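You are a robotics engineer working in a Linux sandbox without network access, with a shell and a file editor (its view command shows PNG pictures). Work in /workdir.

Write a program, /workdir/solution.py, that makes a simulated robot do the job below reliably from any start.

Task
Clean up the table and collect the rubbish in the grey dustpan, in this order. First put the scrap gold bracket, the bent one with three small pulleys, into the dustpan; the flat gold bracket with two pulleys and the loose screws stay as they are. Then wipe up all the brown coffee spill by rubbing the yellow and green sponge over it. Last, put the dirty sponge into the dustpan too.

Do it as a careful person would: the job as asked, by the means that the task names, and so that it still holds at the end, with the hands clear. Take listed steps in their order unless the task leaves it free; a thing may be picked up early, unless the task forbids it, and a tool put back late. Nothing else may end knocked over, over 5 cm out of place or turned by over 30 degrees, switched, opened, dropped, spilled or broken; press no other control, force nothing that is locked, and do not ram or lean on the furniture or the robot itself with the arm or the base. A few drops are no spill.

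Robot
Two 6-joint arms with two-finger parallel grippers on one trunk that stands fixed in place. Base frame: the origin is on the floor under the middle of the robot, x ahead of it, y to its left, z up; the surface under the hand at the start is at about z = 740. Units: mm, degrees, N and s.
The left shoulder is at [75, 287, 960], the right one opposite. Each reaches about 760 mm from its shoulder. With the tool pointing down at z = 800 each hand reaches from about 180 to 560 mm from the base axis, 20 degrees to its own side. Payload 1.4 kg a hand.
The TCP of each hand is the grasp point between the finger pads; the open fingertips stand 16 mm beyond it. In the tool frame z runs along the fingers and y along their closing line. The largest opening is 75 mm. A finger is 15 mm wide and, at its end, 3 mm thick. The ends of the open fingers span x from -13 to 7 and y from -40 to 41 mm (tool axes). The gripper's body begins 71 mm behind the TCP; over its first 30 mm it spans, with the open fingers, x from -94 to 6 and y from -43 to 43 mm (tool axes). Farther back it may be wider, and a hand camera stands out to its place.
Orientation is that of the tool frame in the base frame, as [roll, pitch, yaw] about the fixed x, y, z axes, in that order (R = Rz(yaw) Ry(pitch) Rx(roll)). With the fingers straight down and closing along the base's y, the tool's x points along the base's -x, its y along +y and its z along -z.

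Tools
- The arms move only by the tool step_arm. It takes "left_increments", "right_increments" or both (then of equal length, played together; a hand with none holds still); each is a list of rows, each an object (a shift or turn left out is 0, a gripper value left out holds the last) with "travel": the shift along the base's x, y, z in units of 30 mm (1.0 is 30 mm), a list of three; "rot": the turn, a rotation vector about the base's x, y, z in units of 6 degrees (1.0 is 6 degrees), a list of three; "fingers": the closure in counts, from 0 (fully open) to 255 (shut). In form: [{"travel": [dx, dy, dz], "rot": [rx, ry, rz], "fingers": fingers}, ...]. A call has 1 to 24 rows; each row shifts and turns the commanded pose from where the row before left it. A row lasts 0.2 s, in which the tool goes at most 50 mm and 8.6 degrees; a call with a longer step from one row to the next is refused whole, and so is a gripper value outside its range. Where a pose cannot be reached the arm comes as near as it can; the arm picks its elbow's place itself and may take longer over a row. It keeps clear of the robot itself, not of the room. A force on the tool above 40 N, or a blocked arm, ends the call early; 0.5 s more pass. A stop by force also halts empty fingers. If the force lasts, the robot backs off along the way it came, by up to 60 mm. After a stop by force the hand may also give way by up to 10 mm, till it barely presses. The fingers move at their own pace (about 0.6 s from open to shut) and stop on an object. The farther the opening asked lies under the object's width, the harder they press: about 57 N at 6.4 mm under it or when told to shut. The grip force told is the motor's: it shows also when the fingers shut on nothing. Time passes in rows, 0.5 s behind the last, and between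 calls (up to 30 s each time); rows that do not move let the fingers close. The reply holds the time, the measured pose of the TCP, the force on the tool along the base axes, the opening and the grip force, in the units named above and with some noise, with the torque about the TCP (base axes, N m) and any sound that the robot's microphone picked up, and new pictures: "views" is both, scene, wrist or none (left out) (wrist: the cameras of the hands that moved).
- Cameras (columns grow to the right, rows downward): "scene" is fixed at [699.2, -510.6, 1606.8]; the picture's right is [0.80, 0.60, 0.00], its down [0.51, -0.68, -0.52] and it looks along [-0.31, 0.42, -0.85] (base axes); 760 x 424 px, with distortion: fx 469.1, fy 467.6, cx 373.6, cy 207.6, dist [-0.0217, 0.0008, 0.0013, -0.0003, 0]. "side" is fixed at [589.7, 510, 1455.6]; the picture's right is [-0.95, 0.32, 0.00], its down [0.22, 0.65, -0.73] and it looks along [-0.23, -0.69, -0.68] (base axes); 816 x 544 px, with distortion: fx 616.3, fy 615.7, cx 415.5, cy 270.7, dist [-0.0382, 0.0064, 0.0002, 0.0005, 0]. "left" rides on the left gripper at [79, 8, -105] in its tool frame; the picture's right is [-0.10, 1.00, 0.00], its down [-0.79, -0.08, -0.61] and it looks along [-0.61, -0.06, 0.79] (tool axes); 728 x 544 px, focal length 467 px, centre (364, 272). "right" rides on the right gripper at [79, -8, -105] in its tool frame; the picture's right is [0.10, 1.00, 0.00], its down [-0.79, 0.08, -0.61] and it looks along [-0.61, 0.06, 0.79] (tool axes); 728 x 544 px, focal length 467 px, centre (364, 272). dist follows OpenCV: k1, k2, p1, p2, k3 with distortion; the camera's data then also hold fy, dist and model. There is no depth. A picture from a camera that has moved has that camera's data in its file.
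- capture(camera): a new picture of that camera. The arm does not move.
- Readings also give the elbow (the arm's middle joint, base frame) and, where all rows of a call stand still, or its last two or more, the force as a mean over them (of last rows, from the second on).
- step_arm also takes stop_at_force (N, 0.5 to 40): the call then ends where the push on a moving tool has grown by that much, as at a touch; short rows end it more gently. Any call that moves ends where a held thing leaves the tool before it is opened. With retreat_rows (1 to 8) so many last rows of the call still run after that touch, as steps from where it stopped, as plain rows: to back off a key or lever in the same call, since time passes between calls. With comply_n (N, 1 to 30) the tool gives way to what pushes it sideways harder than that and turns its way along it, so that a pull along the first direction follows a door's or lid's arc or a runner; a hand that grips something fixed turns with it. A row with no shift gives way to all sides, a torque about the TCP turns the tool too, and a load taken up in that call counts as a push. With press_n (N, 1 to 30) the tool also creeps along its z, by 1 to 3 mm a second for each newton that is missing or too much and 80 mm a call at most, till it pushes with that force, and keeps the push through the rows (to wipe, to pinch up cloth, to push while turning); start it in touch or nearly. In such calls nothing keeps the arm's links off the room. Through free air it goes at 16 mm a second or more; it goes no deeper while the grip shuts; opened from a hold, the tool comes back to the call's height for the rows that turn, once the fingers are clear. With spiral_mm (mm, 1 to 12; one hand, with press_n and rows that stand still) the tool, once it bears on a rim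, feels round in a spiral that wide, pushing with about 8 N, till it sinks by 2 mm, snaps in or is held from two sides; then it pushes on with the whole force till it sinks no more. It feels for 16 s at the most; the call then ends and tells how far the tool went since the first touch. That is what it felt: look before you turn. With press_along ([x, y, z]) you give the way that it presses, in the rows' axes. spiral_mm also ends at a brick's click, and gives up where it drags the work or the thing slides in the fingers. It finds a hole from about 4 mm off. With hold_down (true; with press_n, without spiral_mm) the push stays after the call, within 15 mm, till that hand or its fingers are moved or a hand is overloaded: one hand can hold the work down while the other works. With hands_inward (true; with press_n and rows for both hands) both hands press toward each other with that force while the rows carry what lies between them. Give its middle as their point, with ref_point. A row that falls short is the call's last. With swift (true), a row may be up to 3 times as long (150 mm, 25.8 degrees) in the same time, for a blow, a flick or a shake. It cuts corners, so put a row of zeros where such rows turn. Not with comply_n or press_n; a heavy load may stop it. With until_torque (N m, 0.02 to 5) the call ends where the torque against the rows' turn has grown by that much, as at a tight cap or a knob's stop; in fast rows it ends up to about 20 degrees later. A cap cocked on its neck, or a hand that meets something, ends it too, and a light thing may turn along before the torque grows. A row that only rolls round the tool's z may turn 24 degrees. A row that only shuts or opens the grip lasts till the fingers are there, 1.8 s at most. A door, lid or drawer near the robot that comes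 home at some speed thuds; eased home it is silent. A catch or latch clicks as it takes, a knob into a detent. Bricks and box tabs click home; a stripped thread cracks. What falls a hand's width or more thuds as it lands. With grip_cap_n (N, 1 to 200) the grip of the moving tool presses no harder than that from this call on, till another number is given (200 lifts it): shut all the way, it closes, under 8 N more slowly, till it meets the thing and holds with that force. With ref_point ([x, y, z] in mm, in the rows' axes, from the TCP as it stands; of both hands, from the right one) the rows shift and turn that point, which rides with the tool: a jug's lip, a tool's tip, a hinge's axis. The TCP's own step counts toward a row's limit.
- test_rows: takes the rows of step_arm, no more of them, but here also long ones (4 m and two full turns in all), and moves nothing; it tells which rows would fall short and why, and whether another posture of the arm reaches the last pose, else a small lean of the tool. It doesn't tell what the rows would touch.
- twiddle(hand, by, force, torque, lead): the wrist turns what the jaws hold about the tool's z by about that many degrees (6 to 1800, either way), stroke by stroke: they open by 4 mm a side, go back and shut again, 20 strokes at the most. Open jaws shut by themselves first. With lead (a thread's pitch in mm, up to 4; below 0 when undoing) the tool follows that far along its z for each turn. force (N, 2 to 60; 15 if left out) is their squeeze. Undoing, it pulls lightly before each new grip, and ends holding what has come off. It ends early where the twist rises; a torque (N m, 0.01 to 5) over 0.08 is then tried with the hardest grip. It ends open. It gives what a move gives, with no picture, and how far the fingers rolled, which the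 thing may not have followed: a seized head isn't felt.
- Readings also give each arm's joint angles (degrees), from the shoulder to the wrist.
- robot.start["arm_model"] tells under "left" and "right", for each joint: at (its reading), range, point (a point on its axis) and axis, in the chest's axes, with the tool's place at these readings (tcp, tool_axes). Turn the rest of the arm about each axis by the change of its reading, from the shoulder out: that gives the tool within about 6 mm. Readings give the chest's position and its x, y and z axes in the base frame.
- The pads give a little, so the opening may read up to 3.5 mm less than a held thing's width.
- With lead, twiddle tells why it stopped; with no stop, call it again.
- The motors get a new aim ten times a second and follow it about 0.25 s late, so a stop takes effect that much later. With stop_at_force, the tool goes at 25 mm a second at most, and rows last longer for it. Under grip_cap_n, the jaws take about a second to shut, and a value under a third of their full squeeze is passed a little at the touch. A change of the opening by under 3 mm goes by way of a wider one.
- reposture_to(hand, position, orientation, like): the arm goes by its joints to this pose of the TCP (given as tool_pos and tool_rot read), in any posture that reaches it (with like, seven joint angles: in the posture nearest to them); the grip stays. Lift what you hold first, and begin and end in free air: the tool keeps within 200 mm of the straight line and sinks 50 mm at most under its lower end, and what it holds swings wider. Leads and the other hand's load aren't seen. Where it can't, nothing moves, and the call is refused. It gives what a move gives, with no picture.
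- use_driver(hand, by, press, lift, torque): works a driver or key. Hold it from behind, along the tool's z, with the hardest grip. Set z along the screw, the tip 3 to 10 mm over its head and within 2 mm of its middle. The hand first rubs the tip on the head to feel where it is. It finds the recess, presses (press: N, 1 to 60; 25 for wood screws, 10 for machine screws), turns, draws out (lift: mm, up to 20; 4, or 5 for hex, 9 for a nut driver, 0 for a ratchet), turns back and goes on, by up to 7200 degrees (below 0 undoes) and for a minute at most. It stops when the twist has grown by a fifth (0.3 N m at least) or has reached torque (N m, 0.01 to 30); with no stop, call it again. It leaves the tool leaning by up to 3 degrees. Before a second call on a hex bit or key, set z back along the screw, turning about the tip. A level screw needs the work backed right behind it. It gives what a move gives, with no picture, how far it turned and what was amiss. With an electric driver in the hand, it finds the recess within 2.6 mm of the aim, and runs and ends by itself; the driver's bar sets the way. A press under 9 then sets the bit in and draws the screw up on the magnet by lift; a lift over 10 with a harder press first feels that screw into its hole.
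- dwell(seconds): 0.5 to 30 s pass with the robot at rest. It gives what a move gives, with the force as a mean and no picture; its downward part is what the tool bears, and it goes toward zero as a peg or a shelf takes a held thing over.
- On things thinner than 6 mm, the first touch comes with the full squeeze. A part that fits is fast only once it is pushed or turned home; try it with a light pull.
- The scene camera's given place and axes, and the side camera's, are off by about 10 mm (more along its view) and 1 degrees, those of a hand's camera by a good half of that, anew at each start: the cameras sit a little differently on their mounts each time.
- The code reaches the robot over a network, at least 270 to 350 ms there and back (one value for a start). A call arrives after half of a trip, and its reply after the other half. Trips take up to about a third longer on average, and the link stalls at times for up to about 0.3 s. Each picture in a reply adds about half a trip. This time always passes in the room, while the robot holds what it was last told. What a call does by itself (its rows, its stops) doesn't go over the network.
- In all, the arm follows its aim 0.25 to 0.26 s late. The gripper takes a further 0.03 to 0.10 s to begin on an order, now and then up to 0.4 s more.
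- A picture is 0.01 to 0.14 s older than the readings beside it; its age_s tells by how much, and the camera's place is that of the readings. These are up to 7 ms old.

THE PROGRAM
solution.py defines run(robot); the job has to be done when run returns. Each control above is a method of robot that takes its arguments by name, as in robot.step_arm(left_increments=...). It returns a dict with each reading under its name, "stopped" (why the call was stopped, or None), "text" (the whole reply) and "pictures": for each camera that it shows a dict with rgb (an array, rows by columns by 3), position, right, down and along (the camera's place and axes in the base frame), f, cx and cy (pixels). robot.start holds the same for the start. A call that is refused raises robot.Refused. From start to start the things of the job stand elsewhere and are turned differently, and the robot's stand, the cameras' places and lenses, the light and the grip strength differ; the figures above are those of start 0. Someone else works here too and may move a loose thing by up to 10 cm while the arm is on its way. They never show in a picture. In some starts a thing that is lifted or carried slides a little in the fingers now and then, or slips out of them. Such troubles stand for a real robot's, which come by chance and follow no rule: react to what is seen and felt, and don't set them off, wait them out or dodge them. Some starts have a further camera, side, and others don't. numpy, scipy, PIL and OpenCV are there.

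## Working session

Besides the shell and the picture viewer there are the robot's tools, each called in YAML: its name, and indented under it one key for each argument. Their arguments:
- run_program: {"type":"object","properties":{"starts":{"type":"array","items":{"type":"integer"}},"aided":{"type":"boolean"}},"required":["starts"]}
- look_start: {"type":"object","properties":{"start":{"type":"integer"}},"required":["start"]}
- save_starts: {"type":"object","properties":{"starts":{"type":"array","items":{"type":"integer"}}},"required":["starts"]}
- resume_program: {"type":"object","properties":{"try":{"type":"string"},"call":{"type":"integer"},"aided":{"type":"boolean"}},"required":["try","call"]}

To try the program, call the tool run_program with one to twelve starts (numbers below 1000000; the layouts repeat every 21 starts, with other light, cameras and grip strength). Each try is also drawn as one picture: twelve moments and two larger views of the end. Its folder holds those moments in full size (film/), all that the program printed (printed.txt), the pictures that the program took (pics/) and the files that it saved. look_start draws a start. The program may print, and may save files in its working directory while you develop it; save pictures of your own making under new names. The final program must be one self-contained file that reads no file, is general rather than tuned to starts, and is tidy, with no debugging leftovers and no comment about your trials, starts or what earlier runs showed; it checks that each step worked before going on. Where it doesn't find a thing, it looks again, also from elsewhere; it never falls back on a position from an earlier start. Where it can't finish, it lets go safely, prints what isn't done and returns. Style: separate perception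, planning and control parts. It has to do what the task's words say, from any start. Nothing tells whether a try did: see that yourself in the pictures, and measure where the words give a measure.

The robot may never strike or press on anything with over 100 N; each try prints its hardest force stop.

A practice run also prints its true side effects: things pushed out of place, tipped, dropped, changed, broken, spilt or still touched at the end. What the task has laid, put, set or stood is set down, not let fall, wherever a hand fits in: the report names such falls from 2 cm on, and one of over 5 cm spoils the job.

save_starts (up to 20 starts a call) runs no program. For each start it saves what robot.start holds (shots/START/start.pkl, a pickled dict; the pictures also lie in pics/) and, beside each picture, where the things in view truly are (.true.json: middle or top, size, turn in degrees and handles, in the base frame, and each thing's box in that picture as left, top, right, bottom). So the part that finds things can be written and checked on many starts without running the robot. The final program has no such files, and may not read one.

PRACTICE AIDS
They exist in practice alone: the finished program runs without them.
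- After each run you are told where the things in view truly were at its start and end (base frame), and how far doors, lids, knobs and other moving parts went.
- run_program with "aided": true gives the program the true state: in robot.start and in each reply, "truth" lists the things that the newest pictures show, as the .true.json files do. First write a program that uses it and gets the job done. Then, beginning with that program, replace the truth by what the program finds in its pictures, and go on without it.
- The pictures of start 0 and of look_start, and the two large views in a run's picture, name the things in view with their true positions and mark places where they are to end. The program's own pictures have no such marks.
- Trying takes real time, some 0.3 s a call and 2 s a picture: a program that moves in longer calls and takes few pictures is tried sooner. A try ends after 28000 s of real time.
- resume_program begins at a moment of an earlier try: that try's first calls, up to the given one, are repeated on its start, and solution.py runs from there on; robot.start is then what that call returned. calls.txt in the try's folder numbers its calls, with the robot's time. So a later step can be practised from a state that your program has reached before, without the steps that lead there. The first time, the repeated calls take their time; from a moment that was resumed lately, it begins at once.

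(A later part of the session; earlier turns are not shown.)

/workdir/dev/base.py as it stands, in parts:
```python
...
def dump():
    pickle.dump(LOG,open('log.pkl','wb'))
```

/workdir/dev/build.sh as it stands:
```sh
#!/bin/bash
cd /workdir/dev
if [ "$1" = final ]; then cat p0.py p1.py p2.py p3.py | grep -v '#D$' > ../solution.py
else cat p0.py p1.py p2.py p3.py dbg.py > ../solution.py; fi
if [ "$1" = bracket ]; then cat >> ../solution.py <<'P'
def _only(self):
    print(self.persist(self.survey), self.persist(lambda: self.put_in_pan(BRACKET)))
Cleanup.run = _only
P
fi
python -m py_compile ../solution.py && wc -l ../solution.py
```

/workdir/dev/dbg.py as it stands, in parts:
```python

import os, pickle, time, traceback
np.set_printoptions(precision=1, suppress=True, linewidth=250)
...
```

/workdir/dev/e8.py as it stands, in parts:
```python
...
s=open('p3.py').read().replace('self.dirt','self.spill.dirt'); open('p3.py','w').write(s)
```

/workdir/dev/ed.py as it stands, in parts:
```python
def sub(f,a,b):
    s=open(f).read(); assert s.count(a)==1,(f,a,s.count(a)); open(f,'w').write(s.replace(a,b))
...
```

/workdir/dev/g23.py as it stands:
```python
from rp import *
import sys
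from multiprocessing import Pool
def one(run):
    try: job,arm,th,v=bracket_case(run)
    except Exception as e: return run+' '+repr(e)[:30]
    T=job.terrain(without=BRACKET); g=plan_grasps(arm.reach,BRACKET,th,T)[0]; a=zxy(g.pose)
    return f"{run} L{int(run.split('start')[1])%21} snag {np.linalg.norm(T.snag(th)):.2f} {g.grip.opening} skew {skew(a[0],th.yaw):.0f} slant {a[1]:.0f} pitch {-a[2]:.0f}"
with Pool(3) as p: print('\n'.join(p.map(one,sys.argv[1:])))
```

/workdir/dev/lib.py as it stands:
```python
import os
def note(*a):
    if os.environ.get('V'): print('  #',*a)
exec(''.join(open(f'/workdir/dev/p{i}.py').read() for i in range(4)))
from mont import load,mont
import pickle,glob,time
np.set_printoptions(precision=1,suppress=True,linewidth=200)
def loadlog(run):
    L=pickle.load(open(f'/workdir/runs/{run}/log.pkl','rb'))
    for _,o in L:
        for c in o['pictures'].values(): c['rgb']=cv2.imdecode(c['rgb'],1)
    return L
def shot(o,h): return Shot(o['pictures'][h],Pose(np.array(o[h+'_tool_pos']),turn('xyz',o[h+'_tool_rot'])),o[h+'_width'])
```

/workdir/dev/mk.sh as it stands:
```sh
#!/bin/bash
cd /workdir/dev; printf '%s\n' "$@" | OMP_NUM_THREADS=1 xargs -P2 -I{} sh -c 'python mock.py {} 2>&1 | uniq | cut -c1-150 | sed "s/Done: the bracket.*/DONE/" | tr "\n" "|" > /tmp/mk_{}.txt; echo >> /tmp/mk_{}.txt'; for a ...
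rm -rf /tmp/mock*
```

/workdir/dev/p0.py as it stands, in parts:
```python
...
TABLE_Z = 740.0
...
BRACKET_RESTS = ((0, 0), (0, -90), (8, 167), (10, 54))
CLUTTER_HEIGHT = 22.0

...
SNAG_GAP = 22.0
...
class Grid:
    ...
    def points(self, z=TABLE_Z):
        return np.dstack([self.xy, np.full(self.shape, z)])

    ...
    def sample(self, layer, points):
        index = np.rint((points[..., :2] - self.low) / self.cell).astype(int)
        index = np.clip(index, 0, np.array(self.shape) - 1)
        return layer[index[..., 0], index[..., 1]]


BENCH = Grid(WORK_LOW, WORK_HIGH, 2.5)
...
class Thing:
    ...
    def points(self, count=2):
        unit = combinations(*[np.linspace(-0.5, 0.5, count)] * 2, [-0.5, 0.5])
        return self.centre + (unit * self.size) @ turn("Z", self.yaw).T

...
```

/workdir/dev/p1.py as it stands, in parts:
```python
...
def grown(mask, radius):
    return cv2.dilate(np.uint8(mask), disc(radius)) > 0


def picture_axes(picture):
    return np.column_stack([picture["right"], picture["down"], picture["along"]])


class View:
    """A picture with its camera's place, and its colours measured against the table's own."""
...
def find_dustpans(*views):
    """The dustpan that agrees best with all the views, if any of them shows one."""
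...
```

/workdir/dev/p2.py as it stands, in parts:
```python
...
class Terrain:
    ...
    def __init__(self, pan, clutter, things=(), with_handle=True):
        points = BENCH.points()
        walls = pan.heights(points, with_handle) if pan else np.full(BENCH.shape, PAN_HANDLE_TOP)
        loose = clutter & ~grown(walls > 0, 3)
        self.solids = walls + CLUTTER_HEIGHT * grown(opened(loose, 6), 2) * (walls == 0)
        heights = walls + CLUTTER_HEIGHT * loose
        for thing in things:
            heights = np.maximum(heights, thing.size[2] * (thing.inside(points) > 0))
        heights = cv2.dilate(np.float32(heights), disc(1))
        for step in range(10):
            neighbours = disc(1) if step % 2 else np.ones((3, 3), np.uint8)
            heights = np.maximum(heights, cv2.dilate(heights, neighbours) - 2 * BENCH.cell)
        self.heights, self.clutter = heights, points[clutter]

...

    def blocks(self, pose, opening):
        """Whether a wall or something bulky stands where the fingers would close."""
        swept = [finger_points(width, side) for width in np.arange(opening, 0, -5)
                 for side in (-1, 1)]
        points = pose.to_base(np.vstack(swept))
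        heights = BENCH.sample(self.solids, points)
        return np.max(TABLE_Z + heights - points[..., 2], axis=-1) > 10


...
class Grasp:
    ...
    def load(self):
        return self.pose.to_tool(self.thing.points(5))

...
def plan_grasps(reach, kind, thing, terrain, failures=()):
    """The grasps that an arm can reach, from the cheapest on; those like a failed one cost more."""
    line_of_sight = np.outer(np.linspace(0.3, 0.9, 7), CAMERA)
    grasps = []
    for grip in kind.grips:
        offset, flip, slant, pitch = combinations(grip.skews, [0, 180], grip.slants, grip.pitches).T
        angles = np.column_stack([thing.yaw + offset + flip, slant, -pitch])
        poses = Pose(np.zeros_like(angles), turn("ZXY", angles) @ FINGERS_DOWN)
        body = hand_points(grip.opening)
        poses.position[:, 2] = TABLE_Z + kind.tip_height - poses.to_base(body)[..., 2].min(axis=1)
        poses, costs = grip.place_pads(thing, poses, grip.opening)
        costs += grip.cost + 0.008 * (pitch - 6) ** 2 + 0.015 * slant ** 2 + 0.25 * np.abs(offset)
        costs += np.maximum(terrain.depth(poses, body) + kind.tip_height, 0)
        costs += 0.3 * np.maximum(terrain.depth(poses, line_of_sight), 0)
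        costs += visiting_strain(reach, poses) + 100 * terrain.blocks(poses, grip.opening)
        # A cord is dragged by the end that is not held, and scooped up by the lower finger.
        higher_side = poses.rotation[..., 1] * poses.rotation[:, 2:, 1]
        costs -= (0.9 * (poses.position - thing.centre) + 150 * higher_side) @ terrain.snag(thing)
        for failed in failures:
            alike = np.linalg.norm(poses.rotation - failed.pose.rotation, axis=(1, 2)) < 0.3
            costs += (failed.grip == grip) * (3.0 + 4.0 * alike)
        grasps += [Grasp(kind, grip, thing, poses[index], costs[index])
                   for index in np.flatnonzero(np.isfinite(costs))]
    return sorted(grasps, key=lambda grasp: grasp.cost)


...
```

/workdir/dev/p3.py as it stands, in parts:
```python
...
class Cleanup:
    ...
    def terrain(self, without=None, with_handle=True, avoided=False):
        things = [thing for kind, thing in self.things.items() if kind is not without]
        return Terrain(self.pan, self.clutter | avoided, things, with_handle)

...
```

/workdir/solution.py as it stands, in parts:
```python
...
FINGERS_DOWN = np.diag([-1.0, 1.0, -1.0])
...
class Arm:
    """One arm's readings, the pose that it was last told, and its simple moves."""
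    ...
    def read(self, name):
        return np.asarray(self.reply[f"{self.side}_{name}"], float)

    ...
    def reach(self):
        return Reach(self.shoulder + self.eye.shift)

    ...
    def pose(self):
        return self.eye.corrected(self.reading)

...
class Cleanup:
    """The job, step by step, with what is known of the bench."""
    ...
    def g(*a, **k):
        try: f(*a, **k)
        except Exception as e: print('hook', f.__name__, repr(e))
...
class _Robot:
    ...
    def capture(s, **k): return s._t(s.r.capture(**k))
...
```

```bash
cd /workdir/dev; cp bak/v057/p2.py p2.py; python - <<'E'
from ed import sub
sub('p0.py','CLUTTER_HEIGHT = 22.0','CLUTTER_HEIGHT, CORD_HEIGHT = 22.0, 15.0')
sub('p2.py','''        heights = walls + CLUTTER_HEIGHT * loose
''','''        # A cord is too fine to be seen whole; it may run on beside whatever is seen.
        self.fringes = CORD_HEIGHT * grown(loose, SNAG_GAP / BENCH.cell)
        heights = walls + CLUTTER_HEIGHT * loose
''')
sub('p2.py','''    def blocks(self, pose, opening):
        """Whether a wall or something bulky stands where the fingers would close."""
''','''    def hindrance(self, pose, opening):
        """The cost of closing the fingers where a wall, a bulky thing or perhaps a cord is."""
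''')
sub('p2.py','''        heights = BENCH.sample(self.solids, points)
        return np.max(TABLE_Z + heights - points[..., 2], axis=-1) > 10
''','''        solid, fringe = (np.max(TABLE_Z + BENCH.sample(layer, points) - points[..., 2], axis=-1)
                         for layer in (self.solids, self.fringes))
        return 100 * (solid > 10) + np.maximum(fringe, 0)
''')
sub('p2.py','100 * terrain.blocks(poses, grip.opening)','terrain.hindrance(poses, grip.opening)')
E
R=$(cd ../runs; ls -d 044* 045* 049* 051* 052* 055* 032_start8 032_start29); ./build.sh; python g23.py $R > /tmp/new.txt; diff /tmp/old.txt /tmp/new.txt | grep '^[<>]' | sort -k2,2 -s; python g23.py 021_start29 029_start71 016_start8 018_start8 019_start8
```

```text
1878 ../solution.py
< 032_start29 L8 snag 0.43 56.0 skew 36 slant 8 pitch 45
> 032_start29 L8 snag 0.43 56.0 skew 36 slant 16 pitch 40
< 044_start50 L8 snag 0.54 56.0 skew 36 slant 8 pitch 45
> 044_start50 L8 snag 0.54 56.0 skew 36 slant 16 pitch 40
< 045_start66 L3 snag 0.18 56.0 skew 0 slant 0 pitch 30
> 045_start66 L3 snag 0.18 40.0 skew 0 slant 7 pitch 24
< 045_start83 L20 snag 0.00 56.0 skew 12 slant 0 pitch 35
> 045_start83 L20 snag 0.00 56.0 skew 24 slant -8 pitch 35
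< 049_start82 L19 snag 0.68 56.0 skew 0 slant 0 pitch 30
> 049_start82 L19 snag 0.68 56.0 skew 0 slant -8 pitch 20
< 051_start86 L2 snag 0.68 56.0 skew 24 slant 0 pitch 30
> 051_start86 L2 snag 0.68 56.0 skew 12 slant -8 pitch 30
< 051_start87 L3 snag 0.18 56.0 skew 0 slant 0 pitch 30
> 051_start87 L3 snag 0.18 56.0 skew 0 slant 16 pitch 30
< 052_start1004 L17 snag 0.16 56.0 skew 0 slant 0 pitch 30
> 052_start1004 L17 snag 0.16 56.0 skew 0 slant -8 pitch 30
< 052_start1006 L19 snag 0.63 56.0 skew 0 slant 0 pitch 30
> 052_start1006 L19 snag 0.63 56.0 skew 0 slant -8 pitch 20
< 052_start1007 L20 snag 0.00 56.0 skew 12 slant 0 pitch 35
> 052_start1007 L20 snag 0.00 56.0 skew 12 slant -8 pitch 35
< 052_start1016 L8 snag 0.51 56.0 skew 36 slant 8 pitch 45
> 052_start1016 L8 snag 0.51 56.0 skew 36 slant 16 pitch 40
< 055_start104 L20 snag 0.00 56.0 skew 12 slant 0 pitch 35
> 055_start104 L20 snag 0.00 56.0 skew 12 slant -8 pitch 35
< 055_start107 L2 snag 0.69 56.0 skew 24 slant 0 pitch 30
> 055_start107 L2 snag 0.69 56.0 skew 12 slant -8 pitch 30
021_start29 L8 snag 0.48 56.0 skew 36 slant 16 pitch 40
029_start71 L8 snag 0.75 56.0 skew 36 slant 16 pitch 45
016_start8 L8 snag 0.70 56.0 skew 36 slant 16 pitch 45
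018_start8 L8 snag 0.74 56.0 skew 36 slant 16 pitch 45
019_start8 FileNotFoundError(2, 'No such 
```

```bash
cd /workdir/dev; cat > cord.py <<'E'
_pu = Cleanup.pick_up
def _cord(arm, tag):
    T = arm.robot.capture(camera=arm.side).get("truth") or []
    print(tag, [(np.round(t["centre"]).astype(int).tolist(), t.get("yaw")) for t in T if t["name"] in ("three pulley bracket", "snapped dial cord")][:2], arm.opening, end=' | ')
_pi = Arm.pinch
def _pinch(arm, o): _pi(arm, o); _cord(arm, 'pinch')
Arm.pinch = _pinch
def _pick(self, arm, g):
    print(g.grip.opening, Rotation.from_matrix(g.pose.rotation @ FINGERS_DOWN).as_euler('ZXY', degrees=True), end=' | '); _pu(self, arm, g); _cord(arm, 'up')
Cleanup.pick_up = _pick
E
./build.sh; ./mk.sh 1 6:moveB; ./build.sh bracket; cat cord.py >> ../solution.py
```

```text
1878 ../solution.py
== 1|DONE|  calls 209 dirt 0 {'B': ([ 42., -71.]), 'S': ([44., 19.])} fall {'B': 5, 'S': 5} panhits 0 unused set() 18s|
== 6:moveB|TROUBLE the bracket is no longer where it was seen|  shake|DONE|  calls 304 dirt 0 {'B': ([ 48., -67.]), 'S': ([46., 21.])} fall {'B': 5, 'S': 5} panhits 0 unused set() 25s|
1881 ../solution.py
```

run_program:
  starts: [113,20000,20021,20042,20063,20084,20105,20126]
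  aided: true

```text
start 113: the program ran to its end; ended at 125 s after 75 calls; force stops 0; side effects: dust sponge was laid on the spill, not wiped over it; picture: runs/060_start113/film.png
truly, at the start (base frame, mm): three pulley bracket middle [677.0, -112.0, 753.0], turned -44.0 degrees; dustpan middle [445.0, -232.0, 772.0], turned -90.0 degrees; sponge middle [432.0, 188.0, 756.0]; dial cord pulley middle [620.0, 122.0, 749.0], turned to -0.0 degrees (shut 0.0, open 360.0); two pulley bracket middle [629.0, 110.0, 746.0], turned -90.0 degrees; sorting tray middle [628.0, -335.0, 750.0], turned -90.0 degrees; dial pointer carriage middle [638.0, 79.0, 747.0], turned -86.0 degrees; 13 mm flat washer middle [623.0, 29.0, 740.0], turned -39.0 degrees; dial cord pulley middle [649.0, 101.0, 749.0], turned to -0.0 degrees (shut 0.0, open 360.0); dial cord pulley middle [669.0, -116.0, 756.0], turned to 0.0 degrees (shut 0.0, open 360.0); dial cord pulley middle [663.0, -96.0, 744.0], turned to 1.7 degrees (shut 0.0, open 360.0); snapped dial cord middle [647.0, -46.0, 751.0]; dial cord pulley middle [674.0, -107.0, 747.0], turned to -0.0 degrees (shut 0.0, open 360.0); 12.8 mm crowned washer middle [661.0, 48.0, 740.0], turned -73.0 degrees
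truly, at the end (base frame, mm): three pulley bracket middle [502.0, -274.0, 757.0], turned 20.0 degrees; dustpan middle [445.0, -232.0, 772.0], turned -90.0 degrees; sponge middle [432.0, 188.0, 756.0]; dial cord pulley middle [502.0, -282.0, 760.0], turned to -0.3 degrees (shut 0.0, open 360.0); dial cord pulley middle [496.0, -274.0, 751.0], turned to 0.5 degrees (shut 0.0, open 360.0); dial cord pulley middle [481.0, -279.0, 748.0], turned to 5.2 degrees (shut 0.0, open 360.0); sorting tray middle [628.0, -335.0, 750.0], turned -90.0 degrees; 6 mm pan head screw middle [649.0, -60.0, 742.0], turned -80.0 degrees; snapped dial cord middle [646.0, -48.0, 750.0]; 5 mm pan head screw middle [636.0, -37.0, 742.0], turned -81.0 degrees; 6 mm pan head screw middle [639.0, -31.0, 742.0], turned -65.0 degrees; 5 mm pan head screw middle [644.0, -29.0, 742.0], turned 14.0 degrees; 5 mm pan head screw middle [660.0, -39.0, 742.0], turned 15.0 degrees; 6 mm pan head screw middle [672.0, -48.0, 742.0], turned 72.0 degrees; 6 mm pan head screw middle [668.0, -43.0, 742.0], turned 88.0 degrees; 5 mm pan head screw middle [658.0, -31.0, 742.0], turned -19.0 degrees
truly, parts that move: dial cord pulley turns from 0 (shut) to 360 (open) degrees: -0 at the start, -0 to -0 on the way, -0 at the end; dial cord pulley turns from 0 (shut) to 360 (open) degrees: -0 at the start, -0 to -0 on the way, -0 at the end; dial cord pulley turns from 0 (shut) to 360 (open) degrees: 0 at the start, 0 to 0 on the way, 0 at the end; dial cord pulley turns from 0 (shut) to 360 (open) degrees: 1.7 at the start, 1.7 to 1.7 on the way, 1.7 at the end; dial cord pulley turns from 0 (shut) to 360 (open) degrees: -0 at the start, -0 to -0 on the way, -0 at the end; dial cord pulley turns from 0 (shut)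 to 360 (open) degrees: -0 at the start, -0 to -0 on the way, -0 at the end; parts scale tare button slides from 0 (shut) to 2 (open) mm: -0 at the start, -0 to -0 on the way, -0 at the end; dial cord pulley turns from 0 (shut) to 360 (open) degrees: -0 at the start, -0.1 to -0 on the way, -0.1 at the end
56.0 [-26.1  16.  -45. ] | pinch [([676, -115, 753], -42.0), ([646, -48, 752], None)] 29.7 | up [([667, -118, 794], -42.0), ([646, -48, 750], None)] 29.1 | None None

start 20000: the program ran to its end; ended at 126 s after 77 calls; force stops 0; side effects: dust sponge was laid on the spill, not wiped over it; picture: runs/060_start20000/film.png
truly, at the start (base frame, mm): three pulley bracket middle [677.0, -112.0, 753.0], turned -44.0 degrees; dustpan middle [445.0, -232.0, 772.0], turned -90.0 degrees; sponge middle [432.0, 188.0, 756.0]; 5 mm pan head screw middle [592.0, 39.0, 742.0], turned 93.0 degrees; 7 mm pan head screw middle [592.0, 27.0, 742.0], turned -39.0 degrees; 7 mm pan head screw middle [599.0, 53.0, 742.0], turned 179.0 degrees; 5 mm pan head screw middle [599.0, 40.0, 742.0], turned 68.0 degrees; 7 mm pan head screw middle [598.0, 28.0, 742.0], turned -36.0 degrees; 5 mm pan head screw middle [604.0, 59.0, 742.0], turned -162.0 degrees; 8 mm pan head screw middle [606.0, 53.0, 746.0], turned 52.0 degrees; 12.2 mm crowned washer middle [607.0, 52.0, 743.0], turned -19.0 degrees; 5 mm pan head screw middle [603.0, 31.0, 742.0], turned 174.0 degrees; 7 mm pan head screw middle [604.0, 37.0, 742.0], turned 114.0 degrees; 5 mm pan head screw middle [604.0, 25.0, 742.0], turned 119.0 degrees; 5 mm pan head screw middle [611.0, 45.0, 742.0], turned 61.0 degrees; 5 mm pan head screw middle [613.0, 55.0, 742.0], turned 162.0 degrees
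truly, at the end (base frame, mm): three pulley bracket middle [498.0, -273.0, 757.0], turned -27.0 degrees; dustpan middle [449.0, -238.0, 772.0], turned -91.0 degrees; sponge middle [432.0, 188.0, 756.0]; dial cord pulley middle [492.0, -279.0, 760.0], turned to 0.5 degrees (shut 0.0, open 360.0); dial cord pulley middle [494.0, -269.0, 751.0], turned to 0.0 degrees (shut 0.0, open 360.0); dial cord pulley middle [480.0, -262.0, 748.0], turned to -18.0 degrees (shut 0.0, open 360.0); sorting tray middle [628.0, -335.0, 750.0], turned -90.0 degrees; 6 mm pan head screw middle [648.0, -60.0, 742.0], turned -147.0 degrees; snapped dial cord middle [645.0, -50.0, 750.0]; 5 mm pan head screw middle [636.0, -37.0, 742.0], turned -81.0 degrees; 6 mm pan head screw middle [639.0, -31.0, 742.0], turned -65.0 degrees; 5 mm pan head screw middle [644.0, -29.0, 742.0], turned 14.0 degrees; 5 mm pan head screw middle [660.0, -39.0, 742.0], turned 15.0 degrees; 6 mm pan head screw middle [672.0, -48.0, 742.0], turned 72.0 degrees; split washer middle [629.0, -16.0, 740.0], turned -28.0 degrees; 6 mm pan head screw middle [668.0, -43.0, 742.0], turned 88.0 degrees
truly, parts that move: dial cord pulley turns from 0 (shut) to 360 (open) degrees: -0 at the start, -0 to -0 on the way, -0 at the end; parts scale tare button slides from 0 (shut) to 2 (open) mm: -0 at the start, -0 to -0 on the way, -0 at the end; dial cord pulley turns from 0 (shut) to 360 (open) degrees: 0 at the start, 0 to 0 on the way, 0 at the end; dial cord pulley turns from 0 (shut) to 360 (open) degrees: 1.7 at the start, 1.7 to 1.7 on the way, 1.7 at the end; dial cord pulley turns from 0 (shut) to 360 (open) degrees: -0 at the start, -0 to -0 on the way, -0 at the end; dial cord pulley turns from 0 (shut) to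 360 (open) degrees: -0.1 at the start, -0.1 to -0.1 on the way, -0.1 at the end; dial cord pulley turns from 0 (shut) to 360 (open) degrees: -0.1 at the start, -0.1 to -0.1 on the way, -0.1 at the end; dial cord pulley turns from 0 (shut) to 360 (open) degrees: 3.1 at the start, 3.1 to 3.1 on the way, 3.1 at the end
56.0 [-26.5  16.  -40. ] | pinch [([677, -116, 753], -42.0), ([646, -48, 752], None)] 29.8 | up [([668, -119, 793], -42.0), ([645, -50, 750], None)] 29.0 | None None

start 20021: the program ran to its end; ended at 129 s after 76 calls; force stops 0; side effects: dust sponge was laid on the spill, not wiped over it; picture: runs/060_start20021/film.png
truly, at the start (base frame, mm): three pulley bracket middle [677.0, -112.0, 753.0], turned -44.0 degrees; dustpan middle [445.0, -232.0, 772.0], turned -90.0 degrees; sponge middle [432.0, 188.0, 756.0]; snapped dial cord middle [647.0, -46.0, 751.0]; dial cord pulley middle [669.0, -116.0, 756.0], turned to 0.0 degrees (shut 0.0, open 360.0); dial cord pulley middle [663.0, -96.0, 744.0], turned to 1.7 degrees (shut 0.0, open 360.0)
truly, at the end (base frame, mm): three pulley bracket middle [503.0, -261.0, 757.0], turned 69.0 degrees; dustpan middle [448.0, -233.0, 772.0], turned -90.0 degrees; sponge middle [432.0, 188.0, 756.0]; dial cord pulley middle [510.0, -267.0, 760.0], turned to -500.4 degrees (shut 0.0, open 360.0); dial cord pulley middle [500.0, -266.0, 751.0], turned to -0.5 degrees (shut 0.0, open 360.0); dial cord pulley middle [494.0, -281.0, 748.0], turned to 2.6 degrees (shut 0.0, open 360.0); sorting tray middle [628.0, -335.0, 750.0], turned -90.0 degrees; 6 mm pan head screw middle [649.0, -60.0, 742.0], turned -82.0 degrees; snapped dial cord middle [647.0, -47.0, 750.0];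 5 mm pan head screw middle [636.0, -37.0, 742.0], turned -81.0 degrees; 6 mm pan head screw middle [639.0, -32.0, 742.0], turned -65.0 degrees; 5 mm pan head screw middle [644.0, -29.0, 742.0], turned 14.0 degrees; 5 mm pan head screw middle [660.0, -39.0, 742.0], turned 15.0 degrees; 6 mm pan head screw middle [672.0, -48.0, 742.0], turned 72.0 degrees; 6 mm pan head screw middle [668.0, -43.0, 742.0], turned 88.0 degrees; split washer middle [629.0, -16.0, 740.0], turned -28.0 degrees
truly, parts that move: dial cord pulley turns from 0 (shut) to 360 (open) degrees: 0 at the start, 0 to 0 on the way, 0 at the end; dial cord pulley turns from 0 (shut) to 360 (open) degrees: 1.7 at the start, 1.7 to 1.7 on the way, 1.7 at the end; dial cord pulley turns from 0 (shut) to 360 (open) degrees: -0 at the start, -0 to -0 on the way, -0 at the end; dial cord pulley turns from 0 (shut) to 360 (open) degrees: -0 at the start, -0 to -0 on the way, -0 at the end; dial cord pulley turns from 0 (shut) to 360 (open) degrees: -0 at the start, -0 to -0 on the way, -0 at the end; dial cord pulley turns from 0 (shut) to 360 (open) degrees: -0 at the start, -0 to -0 on the way, -0 at the end; dial cord pulley turns from 0 (shut) to 360 (open) degrees: -0.5 at the start, -0.5 to -0.5 on the way, -0.5 at the end; dial cord pulley turns from 0 (shut) to 360 (open) degrees: 4.9 at the start, 4.9 to 4.9 on the way, 4.9 at the end
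56.0 [-37.7  16.  -45. ] | pinch [([683, -114, 753], -6.0), ([647, -47, 750], None)] 24.7 | up [([673, -119, 795], -5.0), ([647, -47, 750], None)] 23.6 | None None

start 20042: the program ran to its end; ended at 143 s after 86 calls; force stops 0; side effects: dust sponge was laid on the spill, not wiped over it; picture: runs/060_start20042/film.png
truly, at the start (base frame, mm): three pulley bracket middle [677.0, -112.0, 753.0], turned -44.0 degrees; dustpan middle [445.0, -232.0, 772.0], turned -90.0 degrees; sponge middle [432.0, 188.0, 756.0]; dial cord pulley middle [620.0, 122.0, 749.0], turned to -0.0 degrees (shut 0.0, open 360.0); two pulley bracket middle [629.0, 110.0, 746.0], turned -90.0 degrees; dial pointer carriage middle [638.0, 79.0, 747.0], turned -86.0 degrees; 13 mm flat washer middle [623.0, 29.0, 740.0], turned -39.0 degrees; dial cord pulley middle [649.0, 101.0, 749.0], turned to -0.0 degrees (shut 0.0, open 360.0); 12.8 mm crowned washer middle [661.0, 48.0, 740.0], turned -73.0 degrees; snapped dial cord middle [647.0, -46.0, 751.0]
truly, at the end (base frame, mm): three pulley bracket middle [394.0, -271.0, 757.0], turned 18.0 degrees; dustpan middle [446.0, -232.0, 772.0], turned -90.0 degrees; sponge middle [432.0, 188.0, 756.0]; dial cord pulley middle [394.0, -279.0, 760.0], turned to 2.5 degrees (shut 0.0, open 360.0); dial cord pulley middle [388.0, -271.0, 751.0], turned to 0.2 degrees (shut 0.0, open 360.0); dial cord pulley middle [373.0, -276.0, 748.0], turned to -2.3 degrees (shut 0.0, open 360.0); sorting tray middle [628.0, -335.0, 750.0], turned -90.0 degrees; 6 mm pan head screw middle [646.0, -60.0, 742.0], turned -154.0 degrees; snapped dial cord middle [645.0, -48.0, 750.0]; 5 mm pan head screw middle [636.0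, -37.0, 742.0], turned -81.0 degrees; 6 mm pan head screw middle [639.0, -32.0, 742.0], turned -65.0 degrees; 5 mm pan head screw middle [644.0, -29.0, 742.0], turned 14.0 degrees; split washer middle [629.0, -16.0, 740.0], turned -28.0 degrees; 5 mm pan head screw middle [660.0, -39.0, 742.0], turned 15.0 degrees; 5 mm pan head screw middle [620.0, -5.0, 742.0], turned 107.0 degrees; 5 mm pan head screw middle [640.0, -16.0, 742.0], turned -66.0 degrees
truly, parts that move: dial cord pulley turns from 0 (shut) to 360 (open) degrees: -0 at the start, -0 to -0 on the way, -0 at the end; dial cord pulley turns from 0 (shut) to 360 (open) degrees: -0 at the start, -0 to -0 on the way, -0 at the end; dial cord pulley turns from 0 (shut) to 360 (open) degrees: 1.7 at the start, 1.7 to 1.7 on the way, 1.7 at the end; dial cord pulley turns from 0 (shut) to 360 (open) degrees: 0 at the start, 0 to 0 on the way, 0 at the end; dial cord pulley turns from 0 (shut) to 360 (open) degrees: -0 at the start, -0 to -0 on the way, -0 at the end; dial cord pulley turns from 0 (shut) to 360 (open) degrees: -0 at the start, -0 to -0 on the way, -0 at the end; parts scale tare button slides from 0 (shut) to 2 (open) mm: -0 at the start, -0 to -0 on the way, -0 at the end; dial cord pulley turns from 0 (shut) to 360 (open) degrees: -0.1 at the start, -0.1 to -0.1 on the way, -0.1 at the end
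56.0 [-26.1  16.  -45. ] | pinch [([677, -114, 753], -43.0), ([645, -48, 752], None)] 29.5 | up [([669, -117, 792], -43.0), ([645, -48, 750], None)] 29.1 | None None

start 20063: the program ran to its end; ended at 120 s after 70 calls; force stops 0; side effects: dust sponge was laid on the spill, not wiped over it; picture: runs/060_start20063/film.png
truly, at the start (base frame, mm): three pulley bracket middle [677.0, -112.0, 753.0], turned -44.0 degrees; dustpan middle [445.0, -232.0, 772.0], turned -90.0 degrees; sponge middle [432.0, 188.0, 756.0]; dial cord pulley middle [620.0, 122.0, 749.0], turned to -0.0 degrees (shut 0.0, open 360.0); two pulley bracket middle [630.0, 110.0, 746.0], turned -90.0 degrees
truly, at the end (base frame, mm): three pulley bracket middle [390.0, -269.0, 757.0], turned 20.0 degrees; dustpan middle [447.0, -231.0, 772.0], turned -90.0 degrees; sponge middle [432.0, 188.0, 756.0]; dial cord pulley middle [390.0, -277.0, 760.0], turned to -0.8 degrees (shut 0.0, open 360.0); dial cord pulley middle [384.0, -269.0, 751.0], turned to -0.0 degrees (shut 0.0, open 360.0); dial cord pulley middle [369.0, -274.0, 748.0], turned to -6.1 degrees (shut 0.0, open 360.0); sorting tray middle [628.0, -335.0, 750.0], turned -90.0 degrees; 6 mm pan head screw middle [648.0, -60.0, 742.0], turned -147.0 degrees; snapped dial cord middle [645.0, -50.0, 750.0]; 5 mm pan head screw middle [636.0, -37.0, 742.0], turned -81.0 degrees; 6 mm pan head screw middle [639.0, -32.0, 742.0], turned -65.0 degrees; 5 mm pan head screw middle [644.0, -29.0, 742.0], turned 14.0 degrees; split washer middle [629.0, -16.0, 740.0], turned -28.0 degrees; 5 mm pan head screw middle [620.0, -5.0, 742.0], turned 107.0 degrees; 5 mm pan head screw middle [660.0, -39.0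, 742.0], turned 15.0 degrees; 5 mm pan head screw middle [640.0, -16.0, 742.0], turned -66.0 degrees
truly, parts that move: dial cord pulley turns from 0 (shut) to 360 (open) degrees: -0 at the start, -0 to -0 on the way, -0 at the end; dial cord pulley turns from 0 (shut) to 360 (open) degrees: -0 at the start, -0 to -0 on the way, -0 at the end; dial cord pulley turns from 0 (shut) to 360 (open) degrees: -0 at the start, -0 to -0 on the way, -0 at the end; dial cord pulley turns from 0 (shut) to 360 (open) degrees: 1.7 at the start, 1.7 to 1.7 on the way, 1.7 at the end; dial cord pulley turns from 0 (shut) to 360 (open) degrees: 0 at the start, 0 to 0 on the way, 0 at the end; dial cord pulley turns from 0 (shut) to 360 (open) degrees: -0 at the start, -0 to -0 on the way, -0 at the end; parts scale tare button slides from 0 (shut) to 2 (open) mm: -0 at the start, -0 to -0 on the way, -0 at the end; dial cord pulley turns from 0 (shut) to 360 (open) degrees: -0.1 at the start, -0.1 to -0.1 on the way, -0.1 at the end
56.0 [-25.4  16.  -45. ] | pinch [([676, -114, 753], -41.0), ([700, -50, 750], None)] 29.7 | up [([666, -119, 792], -41.0), ([645, -50, 750], None)] 29.2 | None None

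start 20084: the program ran to its end; ended at 130 s after 76 calls; force stops 0; side effects: dust sponge was laid on the spill, not wiped over it; picture: runs/060_start20084/film.png
truly, at the start (base frame, mm): three pulley bracket middle [677.0, -112.0, 753.0], turned -44.0 degrees; dustpan middle [445.0, -232.0, 772.0], turned -90.0 degrees; sponge middle [432.0, 188.0, 756.0]; dial cord pulley middle [620.0, 122.0, 749.0], turned to -0.0 degrees (shut 0.0, open 360.0); snapped dial cord middle [647.0, -46.0, 751.0]; two pulley bracket middle [629.0, 110.0, 746.0], turned -90.0 degrees; dial cord pulley middle [669.0, -116.0, 756.0], turned to 0.0 degrees (shut 0.0, open 360.0)
truly, at the end (base frame, mm): three pulley bracket middle [500.0, -278.0, 757.0], turned 33.0 degrees; dustpan middle [446.0, -233.0, 772.0], turned -90.0 degrees; sponge middle [432.0, 188.0, 756.0]; dial cord pulley middle [502.0, -287.0, 760.0], turned to -0.9 degrees (shut 0.0, open 360.0); dial cord pulley middle [495.0, -280.0, 751.0], turned to -0.0 degrees (shut 0.0, open 360.0); dial cord pulley middle [481.0, -288.0, 748.0], turned to 9.0 degrees (shut 0.0, open 360.0); sorting tray middle [628.0, -335.0, 750.0], turned -90.0 degrees; snapped dial cord middle [646.0, -48.0, 750.0]; split washer middle [629.0, -16.0, 740.0], turned -28.0 degrees; 5 mm pan head screw middle [640.0, -16.0, 742.0], turned -66.0 degrees; 5 mm pan head screw middle [620.0, -5.0, 742.0], turned 107.0 degrees; dial cord spring middle [663.0, -27.0, 742.0], turned -21.0 degrees; bagged pot washer middle [772.0, -172.0, 741.0], turned -90.0 degrees; snapped dial cord middle [700.0, -50.0, 748.0]; 7 mm pan head screw middle [627.0, -4.0, 742.0], turned 147.0 degrees; 6 mm pan head screw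 middle [645.0, -11.0, 742.0], turned 6.0 degrees
truly, parts that move: dial cord pulley turns from 0 (shut) to 360 (open) degrees: -0 at the start, -0 to -0 on the way, -0 at the end; dial cord pulley turns from 0 (shut) to 360 (open) degrees: 0 at the start, 0 to 0 on the way, 0 at the end; dial cord pulley turns from 0 (shut) to 360 (open) degrees: -0 at the start, -0 to -0 on the way, -0 at the end; dial cord pulley turns from 0 (shut) to 360 (open) degrees: -0 at the start, -0 to -0 on the way, -0 at the end; dial cord pulley turns from 0 (shut) to 360 (open) degrees: 1.7 at the start, 1.7 to 1.7 on the way, 1.7 at the end; dial cord pulley turns from 0 (shut) to 360 (open) degrees: -0 at the start, -0 to -0 on the way, -0 at the end; parts scale tare button slides from 0 (shut) to 2 (open) mm: -0 at the start, -0 to -0 on the way, -0 at the end; dial cord pulley turns from 0 (shut) to 360 (open) degrees: -0.1 at the start, -0.1 to -0.1 on the way, -0.1 at the end
56.0 [-26.2  16.  -45. ] | pinch [([676, -115, 753], -43.0), ([646, -47, 752], None)] 30.0 | up [([666, -118, 793], -43.0), ([646, -48, 750], None)] 29.0 | None None

start 20105: the program ran to its end; ended at 123 s after 74 calls; force stops 0; side effects: dust sponge was laid on the spill, not wiped over it; picture: runs/060_start20105/film.png
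truly, at the start (base frame, mm): three pulley bracket middle [677.0, -112.0, 753.0], turned -44.0 degrees; dustpan middle [445.0, -232.0, 772.0], turned -90.0 degrees; sponge middle [432.0, 188.0, 756.0]; 8 mm pan head screw middle [606.0, 53.0, 746.0], turned 52.0 degrees; 12.2 mm crowned washer middle [607.0, 52.0, 743.0], turned -19.0 degrees
truly, at the end (base frame, mm): three pulley bracket middle [383.0, -267.0, 757.0], turned 64.0 degrees; dustpan middle [445.0, -232.0, 772.0], turned -90.0 degrees; sponge middle [432.0, 188.0, 756.0]; dial cord pulley middle [388.0, -273.0, 760.0], turned to -1.3 degrees (shut 0.0, open 360.0); dial cord pulley middle [379.0, -272.0, 751.0], turned to -0.0 degrees (shut 0.0, open 360.0); dial cord pulley middle [371.0, -286.0, 748.0], turned to 10.5 degrees (shut 0.0, open 360.0); sorting tray middle [628.0, -335.0, 750.0], turned -90.0 degrees; 6 mm pan head screw middle [648.0, -60.0, 742.0], turned -147.0 degrees; snapped dial cord middle [645.0, -48.0, 750.0]; 5 mm pan head screw middle [636.0, -37.0, 742.0], turned -81.0 degrees; 6 mm pan head screw middle [639.0, -31.0, 742.0], turned -65.0 degrees; 5 mm pan head screw middle [644.0, -29.0, 742.0], turned 14.0 degrees; split washer middle [629.0, -16.0, 740.0], turned -28.0 degrees; 5 mm pan head screw middle [660.0, -39.0, 742.0], turned 15.0 degrees; 7 mm pan head screw middle [627.0, -4.0, 742.0], turned 147.0 degrees; 5 mm pan head screw middle [658.0, -31.0, 742.0], turned -19.0 degrees
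truly, parts that move: dial cord pulley turns from 0 (shut) to 360 (open) degrees: -0 at the start, -0 to -0 on the way, -0 at the end; dial cord pulley turns from 0 (shut) to 360 (open) degrees: -0 at the start, -0 to -0 on the way, -0 at the end; dial cord pulley turns from 0 (shut) to 360 (open) degrees: -0 at the start, -0 to -0 on the way, -0 at the end; parts scale tare button slides from 0 (shut) to 2 (open) mm: -0 at the start, -0 to -0 on the way, -0 at the end; dial cord pulley turns from 0 (shut) to 360 (open) degrees: 0 at the start, 0 to 0 on the way, 0 at the end; dial cord pulley turns from 0 (shut) to 360 (open) degrees: 1.7 at the start, 1.7 to 1.7 on the way, 1.7 at the end; dial cord pulley turns from 0 (shut) to 360 (open) degrees: -0 at the start, -0 to -0 on the way, -0 at the end; dial cord pulley turns from 0 (shut) to 360 (open) degrees: -0.1 at the start, -0.1 to -0.1 on the way, -0.1 at the end
56.0 [-26.2  16.  -45. ] | pinch [([677, -114, 753], -42.0), ([699, -51, 750], None)] 29.9 | up [([667, -118, 794], -42.0), ([645, -48, 750], None)] 29.2 | None None

start 20126: the program ran to its end; ended at 131 s after 73 calls; force stops 0; side effects: dust sponge was laid on the spill, not wiped over it; picture: runs/060_start20126/film.png
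truly, at the start (base frame, mm): three pulley bracket middle [677.0, -112.0, 753.0], turned -44.0 degrees; dustpan middle [445.0, -232.0, 772.0], turned -90.0 degrees; sponge middle [432.0, 188.0, 756.0]; sorting tray middle [628.0, -335.0, 750.0], turned -90.0 degrees; dial cord pulley middle [669.0, -116.0, 756.0], turned to 0.0 degrees (shut 0.0, open 360.0); dial cord pulley middle [663.0, -96.0, 744.0], turned to 1.7 degrees (shut 0.0, open 360.0); snapped dial cord middle [647.0, -46.0, 751.0]; dial cord pulley middle [620.0, 122.0, 749.0], turned to -0.0 degrees (shut 0.0, open 360.0); dial cord pulley middle [674.0, -107.0, 747.0], turned to -0.0 degrees (shut 0.0, open 360.0); two pulley bracket middle [629.0, 110.0, 746.0], turned -90.0 degrees
truly, at the end (base frame, mm): three pulley bracket middle [389.0, -267.0, 757.0], turned 18.0 degrees; dustpan middle [446.0, -233.0, 772.0], turned -90.0 degrees; sponge middle [432.0, 188.0, 756.0]; dial cord pulley middle [389.0, -275.0, 760.0], turned to 2.2 degrees (shut 0.0, open 360.0); dial cord pulley middle [383.0, -267.0, 751.0], turned to 0.3 degrees (shut 0.0, open 360.0); dial cord pulley middle [368.0, -272.0, 748.0], turned to 5.6 degrees (shut 0.0, open 360.0); sorting tray middle [628.0, -335.0, 750.0], turned -90.0 degrees; 6 mm pan head screw middle [649.0, -60.0, 742.0], turned -79.0 degrees; snapped dial cord middle [645.0, -48.0, 750.0]; 5 mm pan head screw middle [636.0, -37.0, 742.0], turned -81.0 degrees; 6 mm pan head screw middle [639.0, -31.0, 742.0], turned -65.0 degrees; 5 mm pan head screw middle [644.0, -29.0, 742.0], turned 14.0 degrees; split washer middle [629.0, -16.0, 740.0], turned -28.0 degrees; 5 mm pan head screw middle [620.0, -5.0, 742.0], turned 107.0 degrees; 5 mm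 pan head screw middle [660.0, -39.0, 742.0], turned 15.0 degrees; 5 mm pan head screw middle [640.0, -16.0, 742.0], turned -66.0 degrees
truly, parts that move: dial cord pulley turns from 0 (shut) to 360 (open) degrees: 0 at the start, 0 to 0 on the way, 0 at the end; dial cord pulley turns from 0 (shut) to 360 (open) degrees: 1.7 at the start, 1.7 to 1.7 on the way, 1.7 at the end; dial cord pulley turns from 0 (shut) to 360 (open) degrees: -0 at the start, -0 to -0 on the way, -0 at the end; dial cord pulley turns from 0 (shut) to 360 (open) degrees: -0 at the start, -0 to -0 on the way, -0 at the end; dial cord pulley turns from 0 (shut) to 360 (open) degrees: -0 at the start, -0 to -0 on the way, -0 at the end; dial cord pulley turns from 0 (shut) to 360 (open) degrees: -0 at the start, -0 to -0 on the way, -0 at the end; dial cord pulley turns from 0 (shut) to 360 (open) degrees: -0.3 at the start, -0.4 to -0.3 on the way, -0.4 at the end; dial cord pulley turns from 0 (shut) to 360 (open) degrees: -0 at the start, -0 to -0 on the way, -0 at the end
56.0 [-25.9  16.  -45. ] | pinch [([677, -114, 753], -43.0), ([646, -48, 753], None)] 29.7 | up [([667, -118, 794], -42.0), ([645, -48, 750], None)] 29.3 | None None
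```

```bash
cd /workdir/dev; mkdir -p bak/v060; cp p?.py bak/v060/; ./build.sh; cat > g24.py <<'E'
from lib import *
import sys,glob,json,lib
lib.note=lambda *a:None
for run in sys.argv[1:]:
    print(run)
    for cam in ('side','scene'):
        out=[]
        for f in sorted(glob.glob(f'/workdir/runs/{run}/pics/*_{cam}.png')):
            j=f[:-4]+'.json'
            import os
            if os.path.exists(j): d=json.load(open(j))
            p=dict(d,rgb=cv2.imread(f)[...,::-1]); v=View(p,p['position'],picture_axes(p)); P=find_dustpans(v)
            out.append(f.split('/')[-1][:3]+(':%d,%d,%d'%(*P[0].origin[:2],P[0].yaw) if P else ':-'))
        print(' ',cam,' '.join(out))
E
python g24.py 057_start119 057_start111 057_start118; ls ../runs/057_start119/pics | grep png | sed 's/.png//' | tr '\n' ' '
```

```text
1878 ../solution.py
057_start119
  side 000:437,-306,270 001:437,-307,270 002:437,-307,270 029:427,-217,269 031:427,-217,269 033:428,-217,270 037:428,-217,270 063:428,-217,269 086:429,-216,269 090:429,-216,269 095:427,-216,269 160:427,-216,269 208:428,-216,269 258:431,-285,268 261:431,-285,268 302:430,-285,268 323:429,-284,268 327:- 357:431,-286,269 376:432,-285,268
  scene 000:438,-286,268 030:432,-195,267 032:432,-195,267 259:433,-264,266 262:433,-265,266 328:433,-265,266
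057_start111
  side 000:400,-282,268 001:399,-282,268 002:400,-282,268 029:394,-366,271 031:393,-367,272 033:394,-367,272 037:393,-368,271 065:393,-367,271 088:394,-367,272 091:394,-366,272 096:393,-367,271 163:394,-367,271 185:394,-367,272 190:393,-367,271 216:393,-366,272 234:-
  scene 000:401,-273,269 030:397,-361,272 032:397,-359,272
057_start118
  side 000:452,-234,270 001:452,-234,270 002:453,-234,270 029:429,-313,273 031:429,-313,273 032:429,-313,273 036:428,-312,274 065:428,-313,273 087:429,-312,273 091:429,-312,273 096:429,-313,273 159:430,-313,273 180:429,-313,273 185:430,-313,273 213:429,-312,273 232:429,-313,273
  scene 000:443,-262,270 030:418,-345,274
000_left 000_right 000_scene 000_side 001_side 002_side 006_left 008_left 011_left 013_left 018_right 021_right 023_right 026_right 029_side 030_scene 031_side 032_scene 033_side 036_right 037_side 041_right 054_right 059_right 062_right 063_side 080_right 084_right 086_side 089_right 090_side 094_left 095_side 099_left 112_left 120_left 122_left 159_left 160_side 162_right 164_right 167_right 170_left 207_left 208_side 210_right 213_right 215_right 220_left 257_left 258_side 259_scene 261_side 262_scene 264_right 267_left 301_left 302_side 305_right 308_left 323_side 326_right 327_side 328_scene 332_right 343_right 353_right 356_right 357_side 376_side 378_right 
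```

View /workdir/runs/057_start119/film.png

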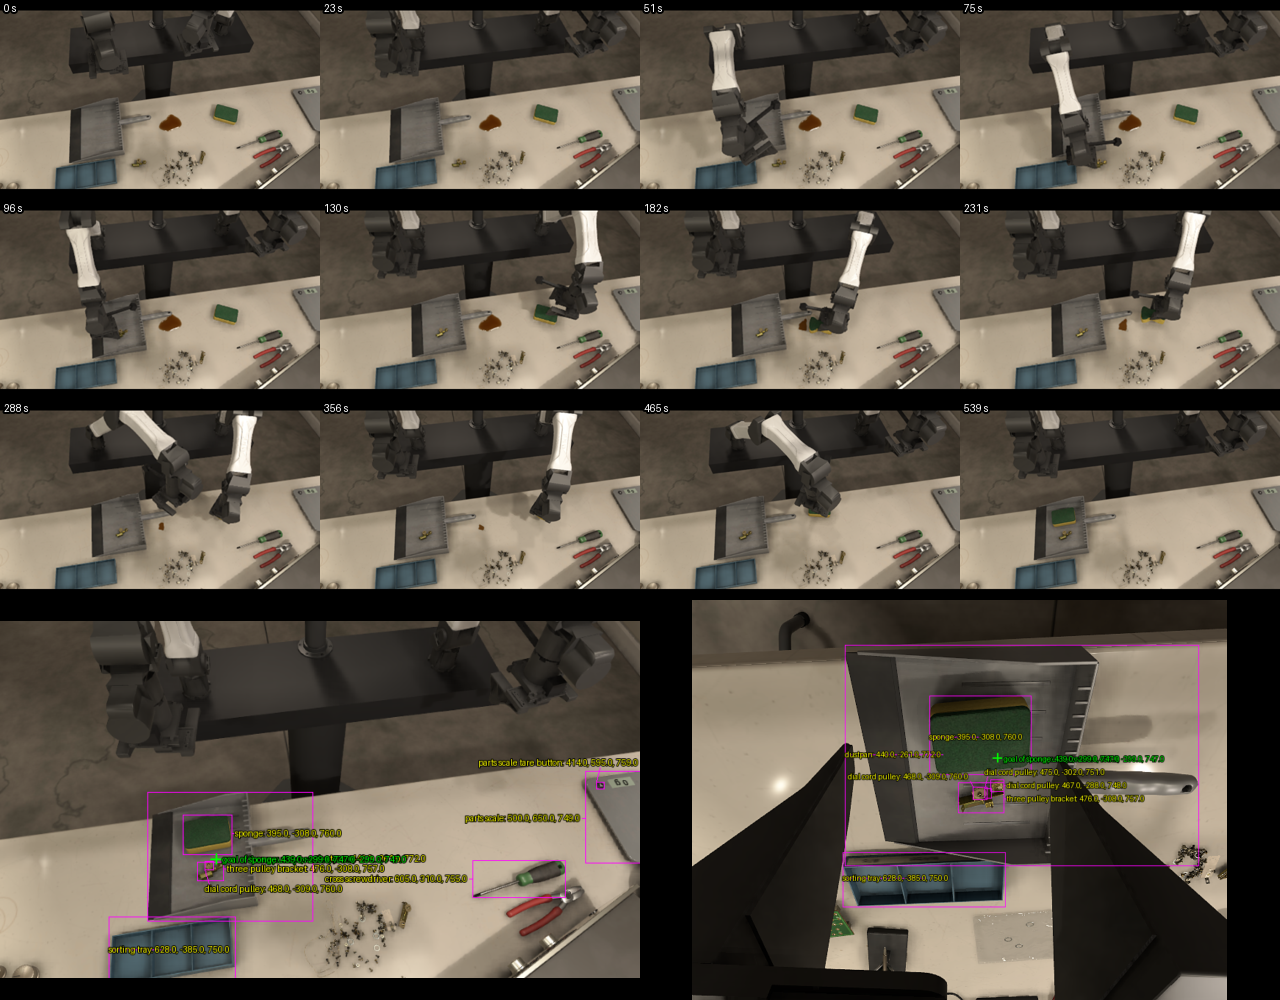

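```bash
cd /workdir/dev; cat lib.py; sed -n 60,100p dbg.py | cut -c1-200; cat > replay.py <<'E'
"""replay(run, call) -> job in the state at that call, using the run's own code"""
import os, tempfile, types, sys
from lib import loadlog
class Stop(BaseException): pass
def replay(run, hook):
    L=loadlog(run); src=open(f'/workdir/runs/{run}/solution.py').read()
    src='\n'.join(l for l in src[:src.index('import os, pickle')].split('\n') if not l.endswith('#D'))
    m=types.ModuleType('old'); sys.modules['old']=m; exec(src,m.__dict__)
    class R:
        start=L[0][1]; i=0
        class Refused(Exception): pass
        def __getattr__(s,n):
            def f(**k):
                R.i+=1
                if R.i>=len(L): raise Stop
                return L[R.i][1]
            return f
    job=m.Cleanup(R()); hook(m,job,R)
    try: job.run()
    except Stop: pass
    return job
E
cat > g25.py <<'E'
from replay import *
import copy,pickle,numpy as np,sys,dataclasses
def conv(x):
    import lib
    if dataclasses.is_dataclass(x) and type(x).__name__ in('Pose','Thing','Spill','Dustpan'):
        return (type(x).__name__,{f.name:copy.deepcopy(getattr(x,f.name)) for f in dataclasses.fields(x)})
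S=[]
def hook(m,job,R):
    rub=job.rub
    def f(arm,wipe):
        S.append(dict(call=R.i,base=arm.reach.base,pose=conv(arm.grasp.pose),thing=conv(arm.grasp.thing),spill=conv(job.spill),pan=conv(job.pan),clutter=job.clutter.copy(),passes=job.wiping_passes))
        rub(arm,wipe)
    job.rub=f
for run in sys.argv[1:]:
    S.clear()
    try: replay(run,hook)
    except Exception as e: print(repr(e))
    pickle.dump(S,open(f'/workdir/dev/pics/wipes_{run}.pkl','wb')); print(run,[s['call'] for s in S])
E
grep -l 'coffee is left' ../runs/*/printed.txt; python g25.py 055_start98
```

```text
import os
def note(*a):
    if os.environ.get('V'): print('  #',*a)
exec(''.join(open(f'/workdir/dev/p{i}.py').read() for i in range(4)))
from mont import load,mont
import pickle,glob,time
np.set_printoptions(precision=1,suppress=True,linewidth=200)
def loadlog(run):
    L=pickle.load(open(f'/workdir/runs/{run}/log.pkl','rb'))
    for _,o in L:
        for c in o['pictures'].values(): c['rgb']=cv2.imdecode(c['rgb'],1)
    return L
def shot(o,h): return Shot(o['pictures'][h],Pose(np.array(o[h+'_tool_pos']),turn('xyz',o[h+'_tool_rot'])),o[h+'_width'])
        if 'left_width' in o: s.last = o
        if o.get('pictures'): _LOG.append((_N[1], {k: v for k, v in {**s.last, **o}.items() if k != 'text'}))
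        _N[1] += 1
        return o
    def step_arm(s, **k): return s._t(s.r.step_arm(**k))
    def reposture_to(s, **k): note('resync'); return s._t(s.r.reposture_to(**k))
    def capture(s, **k): return s._t(s.r.capture(**k))
ATTEMPTS = 6
def final_look(job):
    try:
        arm = job.arms[0 if job.arms[1].grasp else 1]; view = arm.eye.view(job.shoot(arm, job.spill.centre, 260)); view.hide(job.pan.parts(), 8)
        st, share = find_stains(view, job.spill); note('final stains', len(st), share); _save('final', view.rgb)
        if len(st): print('FINAL STAINS', len(st))
    except Exception as e: print('final look', repr(e))
_run = run
def run(robot):
    try: _run(_Robot(robot))
    except Exception: traceback.print_exc(file=_TR); raise
    finally:
        _TR.flush()
        for _, o in _LOG: o['pictures'] = {n: dict(c, rgb=cv2.imencode('.png', np.asarray(c['rgb']))[1]) for n, c in o['pictures'].items()}
        pickle.dump(_LOG, open('log.pkl', 'wb'))
../runs/011_start0/printed.txt
../runs/024_start59/printed.txt
../runs/024_start61/printed.txt
../runs/025_start66/printed.txt
../runs/045_start77/printed.txt
../runs/053_start20016/printed.txt
../runs/055_start98/printed.txt
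KeyError('text')
055_start98 []
```

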